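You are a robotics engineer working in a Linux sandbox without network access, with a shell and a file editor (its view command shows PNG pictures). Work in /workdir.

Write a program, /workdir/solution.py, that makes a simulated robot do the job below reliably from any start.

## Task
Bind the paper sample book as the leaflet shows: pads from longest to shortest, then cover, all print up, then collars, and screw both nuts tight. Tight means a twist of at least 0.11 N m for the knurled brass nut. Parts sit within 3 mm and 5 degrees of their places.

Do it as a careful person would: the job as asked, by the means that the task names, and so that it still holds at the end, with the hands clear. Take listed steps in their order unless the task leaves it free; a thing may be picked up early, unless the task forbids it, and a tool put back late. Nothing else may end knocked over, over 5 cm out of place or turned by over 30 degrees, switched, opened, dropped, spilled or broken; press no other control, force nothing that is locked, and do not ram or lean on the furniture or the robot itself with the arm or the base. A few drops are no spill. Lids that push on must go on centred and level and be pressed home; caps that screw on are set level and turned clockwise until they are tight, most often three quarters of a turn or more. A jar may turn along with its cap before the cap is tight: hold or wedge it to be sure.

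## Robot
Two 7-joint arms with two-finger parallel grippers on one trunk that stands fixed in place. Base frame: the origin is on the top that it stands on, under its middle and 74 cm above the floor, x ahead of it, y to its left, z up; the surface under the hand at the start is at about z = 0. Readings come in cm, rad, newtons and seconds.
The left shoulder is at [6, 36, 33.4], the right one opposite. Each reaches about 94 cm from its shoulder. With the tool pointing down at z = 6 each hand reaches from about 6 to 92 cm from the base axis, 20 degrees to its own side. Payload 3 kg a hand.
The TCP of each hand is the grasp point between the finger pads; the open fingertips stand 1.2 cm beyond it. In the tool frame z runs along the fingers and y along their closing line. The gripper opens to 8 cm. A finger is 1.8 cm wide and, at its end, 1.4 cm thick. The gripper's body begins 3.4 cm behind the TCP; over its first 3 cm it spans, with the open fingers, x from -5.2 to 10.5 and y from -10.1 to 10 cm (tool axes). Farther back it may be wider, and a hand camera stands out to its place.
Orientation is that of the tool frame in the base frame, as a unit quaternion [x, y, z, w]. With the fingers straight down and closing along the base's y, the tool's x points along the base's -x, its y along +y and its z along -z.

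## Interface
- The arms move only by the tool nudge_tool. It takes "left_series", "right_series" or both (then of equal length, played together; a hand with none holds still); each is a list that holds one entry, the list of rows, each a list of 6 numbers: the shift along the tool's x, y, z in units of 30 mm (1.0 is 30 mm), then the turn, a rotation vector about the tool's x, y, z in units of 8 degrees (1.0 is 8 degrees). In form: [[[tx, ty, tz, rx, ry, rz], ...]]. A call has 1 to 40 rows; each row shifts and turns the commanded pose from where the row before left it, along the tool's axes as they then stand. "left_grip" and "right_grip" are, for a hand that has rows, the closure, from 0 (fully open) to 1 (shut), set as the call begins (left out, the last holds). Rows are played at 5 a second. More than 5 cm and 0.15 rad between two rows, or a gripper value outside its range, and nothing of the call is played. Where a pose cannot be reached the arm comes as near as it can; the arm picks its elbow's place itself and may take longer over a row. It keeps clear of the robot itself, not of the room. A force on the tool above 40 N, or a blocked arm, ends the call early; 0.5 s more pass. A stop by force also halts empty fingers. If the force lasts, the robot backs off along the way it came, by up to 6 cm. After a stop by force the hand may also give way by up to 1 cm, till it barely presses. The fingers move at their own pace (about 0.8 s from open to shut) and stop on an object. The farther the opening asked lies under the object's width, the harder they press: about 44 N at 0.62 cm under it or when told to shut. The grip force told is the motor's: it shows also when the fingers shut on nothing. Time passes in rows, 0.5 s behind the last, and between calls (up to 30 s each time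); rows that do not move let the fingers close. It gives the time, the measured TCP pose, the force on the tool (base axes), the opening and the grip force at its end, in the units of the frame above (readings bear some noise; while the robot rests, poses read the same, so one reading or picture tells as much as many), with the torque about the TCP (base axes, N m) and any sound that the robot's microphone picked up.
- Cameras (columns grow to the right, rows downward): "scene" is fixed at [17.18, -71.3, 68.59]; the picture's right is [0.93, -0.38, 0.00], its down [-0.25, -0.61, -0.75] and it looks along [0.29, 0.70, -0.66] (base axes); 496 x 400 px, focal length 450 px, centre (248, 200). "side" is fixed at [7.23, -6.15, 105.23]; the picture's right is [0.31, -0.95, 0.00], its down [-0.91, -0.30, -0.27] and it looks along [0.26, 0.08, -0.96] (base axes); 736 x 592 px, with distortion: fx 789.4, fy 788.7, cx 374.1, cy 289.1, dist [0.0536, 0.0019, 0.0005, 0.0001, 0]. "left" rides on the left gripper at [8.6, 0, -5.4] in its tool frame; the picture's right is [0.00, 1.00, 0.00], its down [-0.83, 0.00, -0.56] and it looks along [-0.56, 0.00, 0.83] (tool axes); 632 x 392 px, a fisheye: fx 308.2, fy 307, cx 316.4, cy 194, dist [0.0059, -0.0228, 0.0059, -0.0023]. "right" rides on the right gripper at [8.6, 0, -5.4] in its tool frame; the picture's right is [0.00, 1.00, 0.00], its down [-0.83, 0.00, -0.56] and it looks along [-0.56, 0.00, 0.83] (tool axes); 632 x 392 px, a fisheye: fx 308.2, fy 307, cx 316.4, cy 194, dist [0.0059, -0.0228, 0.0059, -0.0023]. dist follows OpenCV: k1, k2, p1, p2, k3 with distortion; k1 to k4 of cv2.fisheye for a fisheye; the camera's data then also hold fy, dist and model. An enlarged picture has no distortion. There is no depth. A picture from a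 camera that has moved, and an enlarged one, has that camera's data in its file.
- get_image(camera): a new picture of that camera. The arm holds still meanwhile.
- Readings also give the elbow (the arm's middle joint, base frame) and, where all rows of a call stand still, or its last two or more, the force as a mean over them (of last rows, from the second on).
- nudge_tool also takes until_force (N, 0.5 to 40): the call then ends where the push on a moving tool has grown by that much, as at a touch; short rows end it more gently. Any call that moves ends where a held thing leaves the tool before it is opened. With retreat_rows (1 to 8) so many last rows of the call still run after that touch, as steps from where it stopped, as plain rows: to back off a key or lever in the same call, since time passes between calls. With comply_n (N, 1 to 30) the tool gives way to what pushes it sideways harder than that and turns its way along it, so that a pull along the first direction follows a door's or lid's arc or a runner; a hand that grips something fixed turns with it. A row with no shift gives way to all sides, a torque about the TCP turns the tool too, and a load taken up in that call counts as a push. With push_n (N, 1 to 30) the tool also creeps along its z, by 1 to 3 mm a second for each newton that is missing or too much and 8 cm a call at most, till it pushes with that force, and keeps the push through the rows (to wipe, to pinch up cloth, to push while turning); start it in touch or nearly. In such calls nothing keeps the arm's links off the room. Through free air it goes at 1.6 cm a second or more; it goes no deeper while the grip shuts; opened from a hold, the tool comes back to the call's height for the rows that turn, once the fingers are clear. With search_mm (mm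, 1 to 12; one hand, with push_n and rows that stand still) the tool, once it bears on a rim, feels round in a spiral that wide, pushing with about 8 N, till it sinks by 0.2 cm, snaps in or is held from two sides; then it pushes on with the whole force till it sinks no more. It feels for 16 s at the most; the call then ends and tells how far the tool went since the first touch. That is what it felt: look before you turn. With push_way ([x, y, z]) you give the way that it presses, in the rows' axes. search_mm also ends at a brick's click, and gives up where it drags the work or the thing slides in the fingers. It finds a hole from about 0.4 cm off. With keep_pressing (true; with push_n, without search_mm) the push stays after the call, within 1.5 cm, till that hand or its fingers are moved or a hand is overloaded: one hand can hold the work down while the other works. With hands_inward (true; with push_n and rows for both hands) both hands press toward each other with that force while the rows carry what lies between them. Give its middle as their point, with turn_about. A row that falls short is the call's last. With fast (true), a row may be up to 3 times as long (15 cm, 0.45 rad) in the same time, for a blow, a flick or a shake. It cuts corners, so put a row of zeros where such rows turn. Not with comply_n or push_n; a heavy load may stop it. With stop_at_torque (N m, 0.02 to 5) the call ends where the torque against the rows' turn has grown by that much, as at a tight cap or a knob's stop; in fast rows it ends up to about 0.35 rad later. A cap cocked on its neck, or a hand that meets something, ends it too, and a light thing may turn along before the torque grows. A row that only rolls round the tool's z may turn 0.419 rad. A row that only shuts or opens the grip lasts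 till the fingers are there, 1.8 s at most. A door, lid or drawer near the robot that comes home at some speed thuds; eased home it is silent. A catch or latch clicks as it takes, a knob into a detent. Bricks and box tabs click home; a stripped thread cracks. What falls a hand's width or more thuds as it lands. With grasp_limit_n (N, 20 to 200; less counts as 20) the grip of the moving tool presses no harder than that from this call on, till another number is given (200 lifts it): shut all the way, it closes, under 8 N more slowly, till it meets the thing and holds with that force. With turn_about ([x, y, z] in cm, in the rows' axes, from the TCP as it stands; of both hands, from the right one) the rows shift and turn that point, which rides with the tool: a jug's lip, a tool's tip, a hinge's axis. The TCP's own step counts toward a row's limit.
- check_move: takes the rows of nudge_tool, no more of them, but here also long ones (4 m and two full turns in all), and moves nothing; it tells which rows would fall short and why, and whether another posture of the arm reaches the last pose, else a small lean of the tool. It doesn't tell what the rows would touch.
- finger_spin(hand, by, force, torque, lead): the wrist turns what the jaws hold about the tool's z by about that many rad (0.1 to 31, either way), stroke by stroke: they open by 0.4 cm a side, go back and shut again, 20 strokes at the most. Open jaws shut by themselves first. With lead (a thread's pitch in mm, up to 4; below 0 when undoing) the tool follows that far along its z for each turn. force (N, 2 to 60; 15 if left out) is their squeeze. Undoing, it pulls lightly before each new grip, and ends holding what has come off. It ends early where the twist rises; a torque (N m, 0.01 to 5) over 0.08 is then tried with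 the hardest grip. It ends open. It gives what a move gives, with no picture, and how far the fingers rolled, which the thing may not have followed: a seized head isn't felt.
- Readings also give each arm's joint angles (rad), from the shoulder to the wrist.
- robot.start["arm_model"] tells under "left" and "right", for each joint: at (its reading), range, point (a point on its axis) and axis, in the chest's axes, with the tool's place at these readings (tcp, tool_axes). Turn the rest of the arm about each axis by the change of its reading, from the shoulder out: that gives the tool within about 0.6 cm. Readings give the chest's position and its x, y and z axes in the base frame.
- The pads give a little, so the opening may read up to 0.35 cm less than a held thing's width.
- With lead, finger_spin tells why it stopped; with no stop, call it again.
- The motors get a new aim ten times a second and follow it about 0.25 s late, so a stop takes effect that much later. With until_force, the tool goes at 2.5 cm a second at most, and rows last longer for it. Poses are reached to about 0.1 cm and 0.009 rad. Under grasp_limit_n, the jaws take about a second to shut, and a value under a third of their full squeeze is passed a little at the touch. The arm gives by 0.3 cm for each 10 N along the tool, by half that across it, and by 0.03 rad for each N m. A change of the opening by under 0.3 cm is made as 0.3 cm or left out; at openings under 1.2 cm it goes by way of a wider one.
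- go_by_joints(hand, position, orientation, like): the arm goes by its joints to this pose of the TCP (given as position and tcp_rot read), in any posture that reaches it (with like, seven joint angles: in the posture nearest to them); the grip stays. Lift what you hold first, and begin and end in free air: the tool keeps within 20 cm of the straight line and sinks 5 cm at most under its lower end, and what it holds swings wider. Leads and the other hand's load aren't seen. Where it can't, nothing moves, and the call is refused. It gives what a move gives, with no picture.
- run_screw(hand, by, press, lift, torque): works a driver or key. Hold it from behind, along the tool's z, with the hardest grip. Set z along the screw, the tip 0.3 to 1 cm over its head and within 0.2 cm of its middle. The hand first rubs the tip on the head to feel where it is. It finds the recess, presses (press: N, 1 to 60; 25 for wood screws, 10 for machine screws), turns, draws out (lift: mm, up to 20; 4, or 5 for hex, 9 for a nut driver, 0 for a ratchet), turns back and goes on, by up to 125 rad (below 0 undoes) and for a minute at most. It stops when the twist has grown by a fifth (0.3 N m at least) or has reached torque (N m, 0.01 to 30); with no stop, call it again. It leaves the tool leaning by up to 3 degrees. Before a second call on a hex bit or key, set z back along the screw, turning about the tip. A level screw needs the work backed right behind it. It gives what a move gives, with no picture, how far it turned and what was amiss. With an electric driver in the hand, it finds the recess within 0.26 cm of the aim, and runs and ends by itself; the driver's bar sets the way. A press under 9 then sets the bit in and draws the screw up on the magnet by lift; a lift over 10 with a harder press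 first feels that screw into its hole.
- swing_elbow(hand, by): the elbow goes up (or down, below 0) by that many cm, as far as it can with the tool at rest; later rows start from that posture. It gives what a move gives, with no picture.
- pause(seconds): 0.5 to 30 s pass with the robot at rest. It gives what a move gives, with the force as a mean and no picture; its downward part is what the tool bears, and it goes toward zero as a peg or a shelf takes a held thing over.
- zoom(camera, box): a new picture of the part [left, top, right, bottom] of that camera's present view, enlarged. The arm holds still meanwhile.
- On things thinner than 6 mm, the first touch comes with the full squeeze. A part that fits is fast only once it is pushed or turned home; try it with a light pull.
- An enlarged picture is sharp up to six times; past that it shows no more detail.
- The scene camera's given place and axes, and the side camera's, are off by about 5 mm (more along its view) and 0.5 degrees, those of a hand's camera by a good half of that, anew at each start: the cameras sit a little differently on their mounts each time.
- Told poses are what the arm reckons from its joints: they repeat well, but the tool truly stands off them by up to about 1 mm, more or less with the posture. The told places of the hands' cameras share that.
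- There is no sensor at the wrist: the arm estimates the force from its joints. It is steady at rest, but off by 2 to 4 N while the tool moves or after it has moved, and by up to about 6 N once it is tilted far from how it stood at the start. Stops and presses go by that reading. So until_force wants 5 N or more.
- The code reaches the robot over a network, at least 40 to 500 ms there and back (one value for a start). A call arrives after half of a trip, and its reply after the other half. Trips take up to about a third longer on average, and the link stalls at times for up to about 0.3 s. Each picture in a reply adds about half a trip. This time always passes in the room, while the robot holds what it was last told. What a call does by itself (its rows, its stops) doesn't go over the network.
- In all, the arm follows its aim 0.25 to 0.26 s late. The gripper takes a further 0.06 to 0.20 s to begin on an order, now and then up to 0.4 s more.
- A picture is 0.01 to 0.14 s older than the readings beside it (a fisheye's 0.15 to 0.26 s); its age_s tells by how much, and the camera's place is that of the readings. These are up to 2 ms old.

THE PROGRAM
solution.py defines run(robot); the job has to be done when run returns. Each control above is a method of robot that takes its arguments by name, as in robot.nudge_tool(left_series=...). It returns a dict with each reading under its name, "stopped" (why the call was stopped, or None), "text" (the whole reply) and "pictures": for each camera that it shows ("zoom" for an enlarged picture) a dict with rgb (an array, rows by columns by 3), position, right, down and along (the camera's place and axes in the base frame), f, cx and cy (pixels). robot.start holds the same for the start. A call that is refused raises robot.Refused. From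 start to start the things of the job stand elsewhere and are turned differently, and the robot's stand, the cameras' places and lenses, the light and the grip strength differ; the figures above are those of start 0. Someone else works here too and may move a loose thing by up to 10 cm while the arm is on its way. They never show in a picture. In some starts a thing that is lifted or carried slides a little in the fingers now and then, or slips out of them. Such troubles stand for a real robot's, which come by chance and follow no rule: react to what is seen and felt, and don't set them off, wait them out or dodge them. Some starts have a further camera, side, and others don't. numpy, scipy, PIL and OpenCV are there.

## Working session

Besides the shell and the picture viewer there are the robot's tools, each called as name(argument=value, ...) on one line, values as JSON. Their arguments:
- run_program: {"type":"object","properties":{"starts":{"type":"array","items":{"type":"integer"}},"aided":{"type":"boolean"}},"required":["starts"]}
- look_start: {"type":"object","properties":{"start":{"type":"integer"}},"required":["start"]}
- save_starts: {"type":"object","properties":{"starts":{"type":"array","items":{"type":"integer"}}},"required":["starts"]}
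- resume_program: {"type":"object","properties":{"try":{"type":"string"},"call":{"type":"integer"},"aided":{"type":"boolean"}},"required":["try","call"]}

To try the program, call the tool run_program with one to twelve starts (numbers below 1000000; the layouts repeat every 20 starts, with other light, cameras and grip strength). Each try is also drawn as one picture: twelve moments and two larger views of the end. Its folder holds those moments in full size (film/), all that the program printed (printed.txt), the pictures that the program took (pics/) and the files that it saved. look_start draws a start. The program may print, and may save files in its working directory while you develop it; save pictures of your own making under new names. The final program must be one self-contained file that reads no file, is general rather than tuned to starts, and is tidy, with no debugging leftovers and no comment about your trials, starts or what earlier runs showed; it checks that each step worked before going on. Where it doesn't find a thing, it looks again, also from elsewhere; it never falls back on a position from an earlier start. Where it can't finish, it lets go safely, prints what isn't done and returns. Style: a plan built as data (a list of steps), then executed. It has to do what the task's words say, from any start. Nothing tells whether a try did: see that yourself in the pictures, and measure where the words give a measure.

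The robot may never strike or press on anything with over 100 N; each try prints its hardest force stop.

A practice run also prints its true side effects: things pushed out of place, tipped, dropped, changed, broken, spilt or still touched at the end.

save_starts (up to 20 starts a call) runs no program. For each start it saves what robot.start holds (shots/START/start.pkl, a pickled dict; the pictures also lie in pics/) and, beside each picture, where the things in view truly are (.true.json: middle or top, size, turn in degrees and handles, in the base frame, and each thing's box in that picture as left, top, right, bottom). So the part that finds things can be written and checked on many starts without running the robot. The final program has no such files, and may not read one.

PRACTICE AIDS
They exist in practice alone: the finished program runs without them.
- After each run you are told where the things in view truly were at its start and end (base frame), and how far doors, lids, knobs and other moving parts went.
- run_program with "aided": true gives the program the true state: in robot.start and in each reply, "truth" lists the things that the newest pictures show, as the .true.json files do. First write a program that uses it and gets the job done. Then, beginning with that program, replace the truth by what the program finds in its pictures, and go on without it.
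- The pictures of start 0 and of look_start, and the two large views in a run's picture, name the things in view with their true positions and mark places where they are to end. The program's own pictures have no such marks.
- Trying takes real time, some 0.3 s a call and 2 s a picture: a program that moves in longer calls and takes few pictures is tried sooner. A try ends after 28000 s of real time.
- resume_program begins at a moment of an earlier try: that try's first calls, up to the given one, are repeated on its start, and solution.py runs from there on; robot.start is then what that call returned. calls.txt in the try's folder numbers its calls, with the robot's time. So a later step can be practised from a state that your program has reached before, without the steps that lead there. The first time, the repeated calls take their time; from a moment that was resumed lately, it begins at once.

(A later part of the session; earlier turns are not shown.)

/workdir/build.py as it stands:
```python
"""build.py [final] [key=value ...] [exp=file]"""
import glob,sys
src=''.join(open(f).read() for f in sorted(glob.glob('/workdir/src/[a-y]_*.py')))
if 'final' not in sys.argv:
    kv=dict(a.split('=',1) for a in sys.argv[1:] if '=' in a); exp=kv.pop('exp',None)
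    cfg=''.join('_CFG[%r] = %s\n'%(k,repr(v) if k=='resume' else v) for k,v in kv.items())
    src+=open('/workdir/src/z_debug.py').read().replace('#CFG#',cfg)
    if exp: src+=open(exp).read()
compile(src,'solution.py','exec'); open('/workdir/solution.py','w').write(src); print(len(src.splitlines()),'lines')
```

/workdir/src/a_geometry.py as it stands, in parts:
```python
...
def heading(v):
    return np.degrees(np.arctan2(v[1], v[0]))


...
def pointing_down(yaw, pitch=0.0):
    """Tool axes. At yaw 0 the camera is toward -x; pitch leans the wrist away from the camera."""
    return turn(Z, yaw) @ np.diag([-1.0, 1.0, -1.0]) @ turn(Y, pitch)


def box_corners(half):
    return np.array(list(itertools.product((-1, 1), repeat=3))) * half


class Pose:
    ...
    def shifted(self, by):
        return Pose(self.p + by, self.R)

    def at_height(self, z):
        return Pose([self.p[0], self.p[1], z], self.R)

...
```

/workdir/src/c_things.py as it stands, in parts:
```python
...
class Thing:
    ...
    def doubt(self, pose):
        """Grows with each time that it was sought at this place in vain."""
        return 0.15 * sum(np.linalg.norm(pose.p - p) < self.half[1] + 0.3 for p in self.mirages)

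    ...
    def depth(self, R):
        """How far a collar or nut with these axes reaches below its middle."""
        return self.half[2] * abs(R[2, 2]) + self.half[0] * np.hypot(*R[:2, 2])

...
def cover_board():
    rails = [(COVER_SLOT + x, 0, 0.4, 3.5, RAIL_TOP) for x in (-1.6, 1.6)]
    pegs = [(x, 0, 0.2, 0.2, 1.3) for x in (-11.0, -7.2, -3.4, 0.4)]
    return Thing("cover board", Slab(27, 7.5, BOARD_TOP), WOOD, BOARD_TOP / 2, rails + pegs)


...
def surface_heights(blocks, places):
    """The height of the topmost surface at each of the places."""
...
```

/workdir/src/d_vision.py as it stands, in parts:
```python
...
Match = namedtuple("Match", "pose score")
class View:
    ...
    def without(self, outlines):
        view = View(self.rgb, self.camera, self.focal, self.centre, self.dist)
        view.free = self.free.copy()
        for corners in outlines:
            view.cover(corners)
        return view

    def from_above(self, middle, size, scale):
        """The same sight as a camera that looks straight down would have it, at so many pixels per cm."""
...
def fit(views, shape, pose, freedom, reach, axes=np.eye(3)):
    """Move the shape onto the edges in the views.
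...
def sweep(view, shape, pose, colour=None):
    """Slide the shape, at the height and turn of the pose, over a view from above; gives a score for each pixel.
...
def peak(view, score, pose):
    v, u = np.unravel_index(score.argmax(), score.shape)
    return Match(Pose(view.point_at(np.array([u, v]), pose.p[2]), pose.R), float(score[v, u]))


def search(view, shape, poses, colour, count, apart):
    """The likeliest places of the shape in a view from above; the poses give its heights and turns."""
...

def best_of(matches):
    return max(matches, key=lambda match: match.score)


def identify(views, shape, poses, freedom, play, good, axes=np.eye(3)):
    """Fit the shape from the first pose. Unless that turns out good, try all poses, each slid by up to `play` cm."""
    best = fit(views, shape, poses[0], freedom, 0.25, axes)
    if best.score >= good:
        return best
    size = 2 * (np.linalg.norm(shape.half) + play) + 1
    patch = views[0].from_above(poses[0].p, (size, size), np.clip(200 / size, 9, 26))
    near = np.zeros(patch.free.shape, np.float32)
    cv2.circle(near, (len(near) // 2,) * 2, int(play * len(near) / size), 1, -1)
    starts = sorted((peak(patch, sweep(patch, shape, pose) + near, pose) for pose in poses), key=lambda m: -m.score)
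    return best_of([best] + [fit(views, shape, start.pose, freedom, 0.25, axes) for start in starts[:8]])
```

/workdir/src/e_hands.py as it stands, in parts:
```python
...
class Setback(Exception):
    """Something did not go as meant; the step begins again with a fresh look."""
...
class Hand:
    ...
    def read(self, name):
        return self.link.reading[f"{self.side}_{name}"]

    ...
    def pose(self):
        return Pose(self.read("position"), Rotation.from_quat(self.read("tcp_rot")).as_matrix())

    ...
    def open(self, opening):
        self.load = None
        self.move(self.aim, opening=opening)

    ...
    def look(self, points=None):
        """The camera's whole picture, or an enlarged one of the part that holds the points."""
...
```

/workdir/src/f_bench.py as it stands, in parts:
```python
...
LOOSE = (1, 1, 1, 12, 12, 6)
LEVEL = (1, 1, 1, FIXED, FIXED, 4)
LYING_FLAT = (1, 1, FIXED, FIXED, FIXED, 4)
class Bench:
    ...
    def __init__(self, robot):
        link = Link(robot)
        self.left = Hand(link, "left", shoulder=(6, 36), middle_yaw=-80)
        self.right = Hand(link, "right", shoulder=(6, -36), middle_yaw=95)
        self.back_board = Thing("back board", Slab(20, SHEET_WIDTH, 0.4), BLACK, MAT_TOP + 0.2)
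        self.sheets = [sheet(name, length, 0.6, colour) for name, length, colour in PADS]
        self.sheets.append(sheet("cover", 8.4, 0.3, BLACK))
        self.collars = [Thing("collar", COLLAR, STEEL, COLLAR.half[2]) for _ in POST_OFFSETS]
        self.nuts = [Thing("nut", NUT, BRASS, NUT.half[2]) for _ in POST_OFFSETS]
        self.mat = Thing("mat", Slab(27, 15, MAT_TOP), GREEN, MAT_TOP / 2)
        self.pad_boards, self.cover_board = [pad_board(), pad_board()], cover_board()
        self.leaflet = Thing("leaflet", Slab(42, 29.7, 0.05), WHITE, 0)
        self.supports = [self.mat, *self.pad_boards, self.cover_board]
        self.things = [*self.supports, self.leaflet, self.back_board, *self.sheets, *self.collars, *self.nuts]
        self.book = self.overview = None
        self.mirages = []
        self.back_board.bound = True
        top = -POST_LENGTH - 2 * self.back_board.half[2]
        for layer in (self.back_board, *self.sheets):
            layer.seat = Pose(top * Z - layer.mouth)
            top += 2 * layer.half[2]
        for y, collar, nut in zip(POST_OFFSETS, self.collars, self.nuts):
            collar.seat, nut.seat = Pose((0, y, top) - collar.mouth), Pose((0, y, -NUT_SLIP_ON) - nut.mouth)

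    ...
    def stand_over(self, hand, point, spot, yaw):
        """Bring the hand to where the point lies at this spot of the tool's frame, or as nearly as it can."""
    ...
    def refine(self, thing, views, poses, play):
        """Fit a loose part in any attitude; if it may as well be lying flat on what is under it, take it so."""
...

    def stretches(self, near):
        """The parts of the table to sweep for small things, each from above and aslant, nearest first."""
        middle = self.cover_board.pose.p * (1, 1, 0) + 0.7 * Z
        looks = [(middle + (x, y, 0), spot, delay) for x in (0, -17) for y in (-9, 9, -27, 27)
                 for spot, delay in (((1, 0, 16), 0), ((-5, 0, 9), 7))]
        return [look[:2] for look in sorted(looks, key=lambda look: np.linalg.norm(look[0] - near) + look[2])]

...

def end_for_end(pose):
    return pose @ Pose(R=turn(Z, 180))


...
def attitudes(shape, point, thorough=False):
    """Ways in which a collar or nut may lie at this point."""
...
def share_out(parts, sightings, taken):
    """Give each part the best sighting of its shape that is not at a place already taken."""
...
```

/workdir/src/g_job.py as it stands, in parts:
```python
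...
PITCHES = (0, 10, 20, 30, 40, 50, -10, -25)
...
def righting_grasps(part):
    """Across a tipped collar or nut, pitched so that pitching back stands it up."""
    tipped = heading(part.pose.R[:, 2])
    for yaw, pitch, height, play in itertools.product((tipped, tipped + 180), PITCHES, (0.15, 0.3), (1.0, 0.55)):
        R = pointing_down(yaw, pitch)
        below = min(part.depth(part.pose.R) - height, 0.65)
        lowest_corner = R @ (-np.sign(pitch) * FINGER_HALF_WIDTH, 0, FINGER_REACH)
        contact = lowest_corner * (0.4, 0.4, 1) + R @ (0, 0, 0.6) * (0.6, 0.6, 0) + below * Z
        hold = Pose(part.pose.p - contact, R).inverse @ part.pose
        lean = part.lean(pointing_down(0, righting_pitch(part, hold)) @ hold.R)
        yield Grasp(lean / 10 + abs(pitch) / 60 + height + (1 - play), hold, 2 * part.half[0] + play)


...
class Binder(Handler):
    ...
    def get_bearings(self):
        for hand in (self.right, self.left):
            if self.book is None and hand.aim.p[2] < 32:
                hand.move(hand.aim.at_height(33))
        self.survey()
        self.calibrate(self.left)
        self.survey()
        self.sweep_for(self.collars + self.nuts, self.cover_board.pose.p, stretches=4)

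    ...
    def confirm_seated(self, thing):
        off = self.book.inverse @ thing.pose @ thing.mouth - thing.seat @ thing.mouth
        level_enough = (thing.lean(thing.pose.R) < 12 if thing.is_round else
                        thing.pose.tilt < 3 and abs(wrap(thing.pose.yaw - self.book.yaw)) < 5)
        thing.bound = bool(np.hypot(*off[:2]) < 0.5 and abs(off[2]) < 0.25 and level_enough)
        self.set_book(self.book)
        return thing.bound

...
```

View /workdir/o.png

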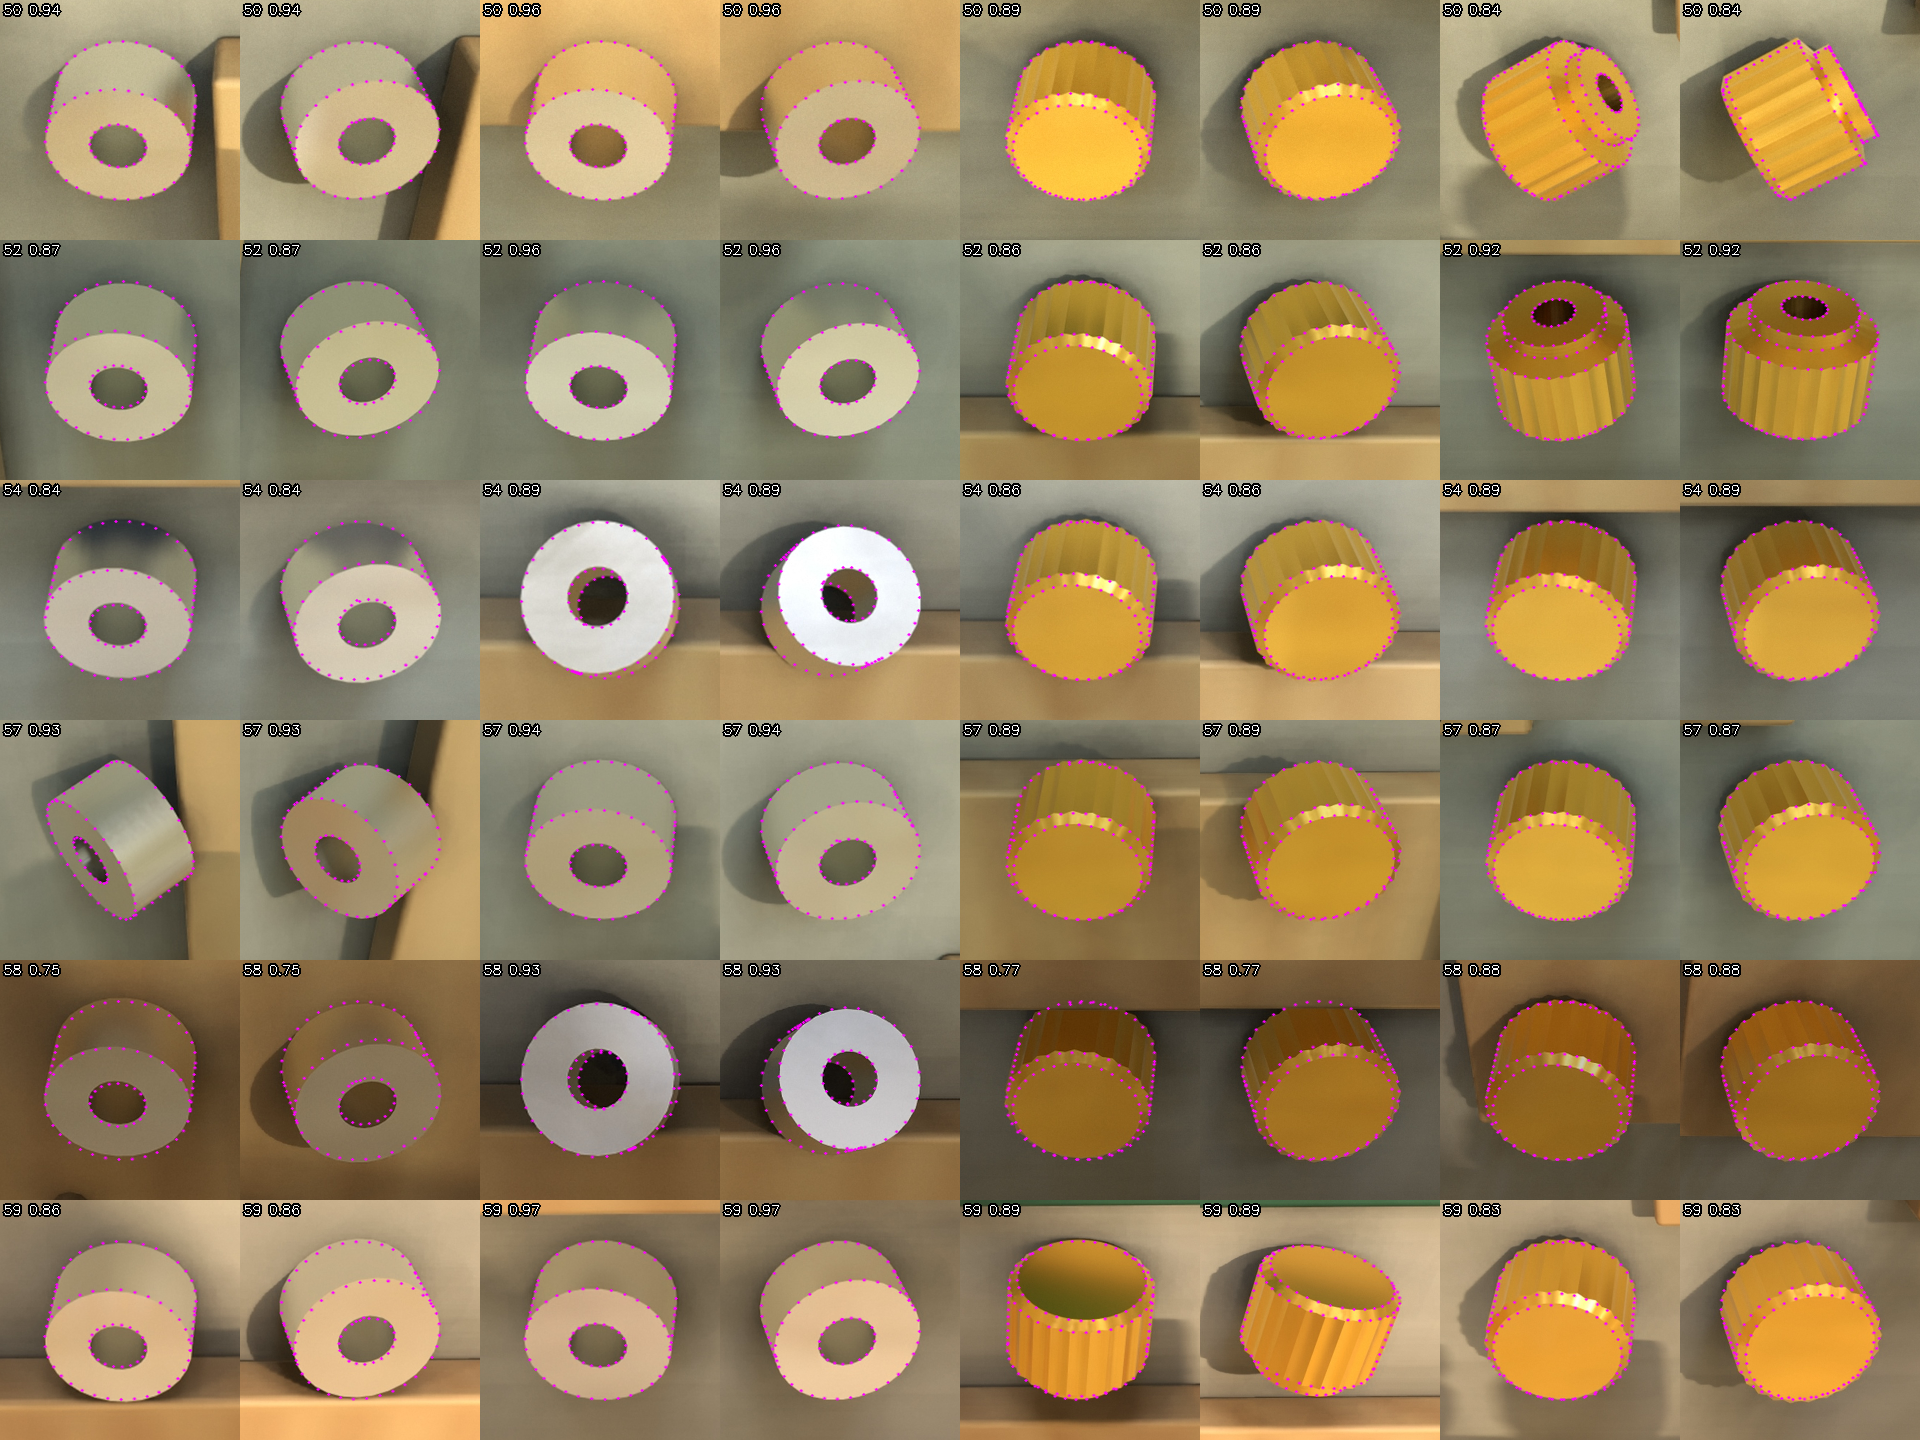

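```bash
cd /workdir && python3 - <<'EOF'
import re
p='src/f_bench.py'; s=open(p).read()
a=s.index('    def stretches(self, near):'); b=s.index('def end_for_end(pose):')
new='''    def lying_at(self, part, views, view, pose):
        """Fits of a collar or nut that one of the views shows at this pose, at each height where it might rest."""
        blocks = self.blocks(self.leaflet, *self.collars, *self.nuts)
        ray = (pose.p - view.camera.p) / (pose.p - view.camera.p)[2]
        for ground in {0.0, *(round(block.pose.p[2] + block.half[2], 1) for block in blocks)}:
            there = pose.shifted(ray * (ground + part.depth(pose.R) - pose.p[2]))
            if np.abs(surface_heights(blocks, there.p + 1.5 * part.grid) - ground).min() < 0.1:
                yield fit(views, part.shape, there, ROUGHLY, 0.25)

    def sightings(self, kinds, middle):
        """Look at a stretch of the table from above and aslant; lists what might be a collar or nut there."""
        printed = [thing.pose @ thing.corners for thing in (self.leaflet, *self.sheets) if not thing.bound]
        tiles, pictures = (middle - 4.5 * Y, middle + 4.5 * Y), []
        for spot in ((1, 0, 16), (-5, 0, 9)):
            self.stand_over(self.left, middle, spot, 0)
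            pictures.append([self.left.look(tile + box_corners((8.5, 5.5, 0))).without(printed) for tile in tiles])
        for tile, views in zip(tiles, zip(*pictures)):
            for view, kind in itertools.product(views, kinds):
                patch = view.from_above(tile, (20, 12), 18)
                for start in search(patch, kind.shape, attitudes(kind.shape, tile), kind.colour, count=4, apart=1.3):
                    for match in self.lying_at(kind, views, view, start.pose):
                        yield kind.shape, Match(match.pose, match.score + 0.25 * start.score - kind.doubt(match.pose))

    def places_taken(self, parts):
        return [other.pose.p for other in self.collars + self.nuts if other.pose and other not in parts]

    def sweep_for(self, parts, near, stretches):
        """Search for collars and nuts, stretch by stretch and nearest first, until each has a convincing place."""
        kinds = {part.shape: part for part in parts}.values()
        middle = self.cover_board.pose.at_height(0.7).p
        middles = [middle + (x, y, 0) for x in (0, -17) for y in (-9, 9, -27, 27)]
        sightings, found = [], {}
        for middle in sorted(middles, key=lambda middle: np.linalg.norm(middle - near))[:stretches]:
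            sightings += self.sightings(kinds, middle)
            found = share_out(parts, sightings, self.places_taken(parts))
            if len(found) == len(parts) and min(match.score for match in found.values()) > 0.66:
                break
        for part in parts:
            part.pose = found[part].pose if part in found else None

    def examine(self, part):
        """Take two close views of the place where a collar or nut is thought to be."""
        near, views = part.pose.p, []
        for spot in ((-2, -2, 7), (1, 4, 6)):
            self.stand_over(self.left, near, spot, 0)
            views.append(self.left.look(near + box_corners((1.5, 1.5, 1))))
        matches = [identify(views, part.shape, [part.pose], LOOSE, play=0.8, good=0.75)]
        for view in views if matches[0].score < 0.75 else ():
            patch = view.from_above(near, (5, 5), 24)
            for start in likeliest(patch, part.shape, attitudes(part.shape, near, thorough=True), part.colour)[:6]:
                matches += self.lying_at(part, views, view, start.pose)
        found = share_out([part], [(part.shape, match) for match in matches], self.places_taken([part]))
        return self.refine(part, views, [found[part].pose], play=0.3) if found else Match(part.pose, 0.0)

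    def find_small_part(self, part):
        """Make sure of a collar's or nut's place; where it is not there, search for it and try again."""
        near = (part.pose or self.cover_board.pose).p
        for _ in range(5):
            if part.pose is None:
                self.sweep_for([part], near, stretches=8)
            if part.pose:
                expected, match = part.pose, self.examine(part)
                part.pose = match.pose if match.score > 0.58 else None
                if part.pose is None:
                    part.mirages.append(expected.p)
                elif np.linalg.norm(match.pose.p - expected.p) < 0.8:
                    return
        raise Setback(f"a {part.name} is not to be found")


'''
s=s[:a]+new+s[b:]
s=s.replace("        self.mirages = []\n","")
s=s.replace("LEVEL = (","ROUGHLY = (0.3, 0.3, 0.3, 12, 12, 12)\nLEVEL = (")
open(p,'w').write(s)

p='src/d_vision.py'; s=open(p).read()
s=s.replace('''def best_of(matches):''','''def likeliest(view, shape, poses, colour=None, bonus=0.0):
    """Each of the poses, slid to where it suits a view from above best; the best first."""
    matches = [peak(view, sweep(view, shape, pose, colour) + bonus, pose) for pose in poses]
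    return sorted(matches, key=lambda match: -match.score)


def best_of(matches):''')
s=s.replace('''    starts = sorted((peak(patch, sweep(patch, shape, pose) + near, pose) for pose in poses), key=lambda m: -m.score)
    return best_of([best] + [fit(views, shape, start.pose, freedom, 0.25, axes) for start in starts[:8]])''','''    starts = likeliest(patch, shape, poses, bonus=near)[:8]
    return best_of([best] + [fit(views, shape, start.pose, freedom, 0.25, axes) for start in starts])''')
open(p,'w').write(s)

p='src/g_job.py'; s=open(p).read()
s=s.replace('''    """Across a tipped collar or nut, pitched so that pitching back stands it up."""
    tipped = heading(part.pose.R[:, 2])
    for yaw, pitch, height, play in itertools.product((tipped, tipped + 180), PITCHES, (0.15, 0.3), (1.0, 0.55)):
''','''    """Across the axis of a collar or nut, pitched so that it stands up as the hand pitches back."""
    axis = part.pose.R[:, 2]
    yaws = [yaw for yaw in heading(axis) + np.arange(0, 360, 15) if abs(pointing_down(yaw)[:, 1] @ axis) < 0.1]
    for yaw, pitch, height, play in itertools.product(yaws, PITCHES, (0.15, 0.3), (1.0, 0.55)):
''')
s=s.replace("thing.pose.tilt < 3 and","thing.pose.tilt < 4.5 and")
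s=s.replace("self.cover_board.pose.p, stretches=4)","self.cover_board.pose.p, stretches=3)")
open(p,'w').write(s)
EOF
grep -n "mirages\|stretches" src/*.py; python3 build.py stop=14 limit=5400
```

```text
src/c_things.py:48:        self.tried_grasps, self.mirages = [], []
src/c_things.py:70:        return 0.15 * sum(np.linalg.norm(pose.p - p) < self.half[1] + 0.3 for p in self.mirages)
src/f_bench.py:240:            thing.mirages.append(outline.p)
src/f_bench.py:270:    def sweep_for(self, parts, near, stretches):
src/f_bench.py:276:        for middle in sorted(middles, key=lambda middle: np.linalg.norm(middle - near))[:stretches]:
src/f_bench.py:303:                self.sweep_for([part], near, stretches=8)
src/f_bench.py:308:                    part.mirages.append(expected.p)
src/g_job.py:214:        self.sweep_for(self.collars + self.nuts, self.cover_board.pose.p, stretches=3)
1722 lines
```

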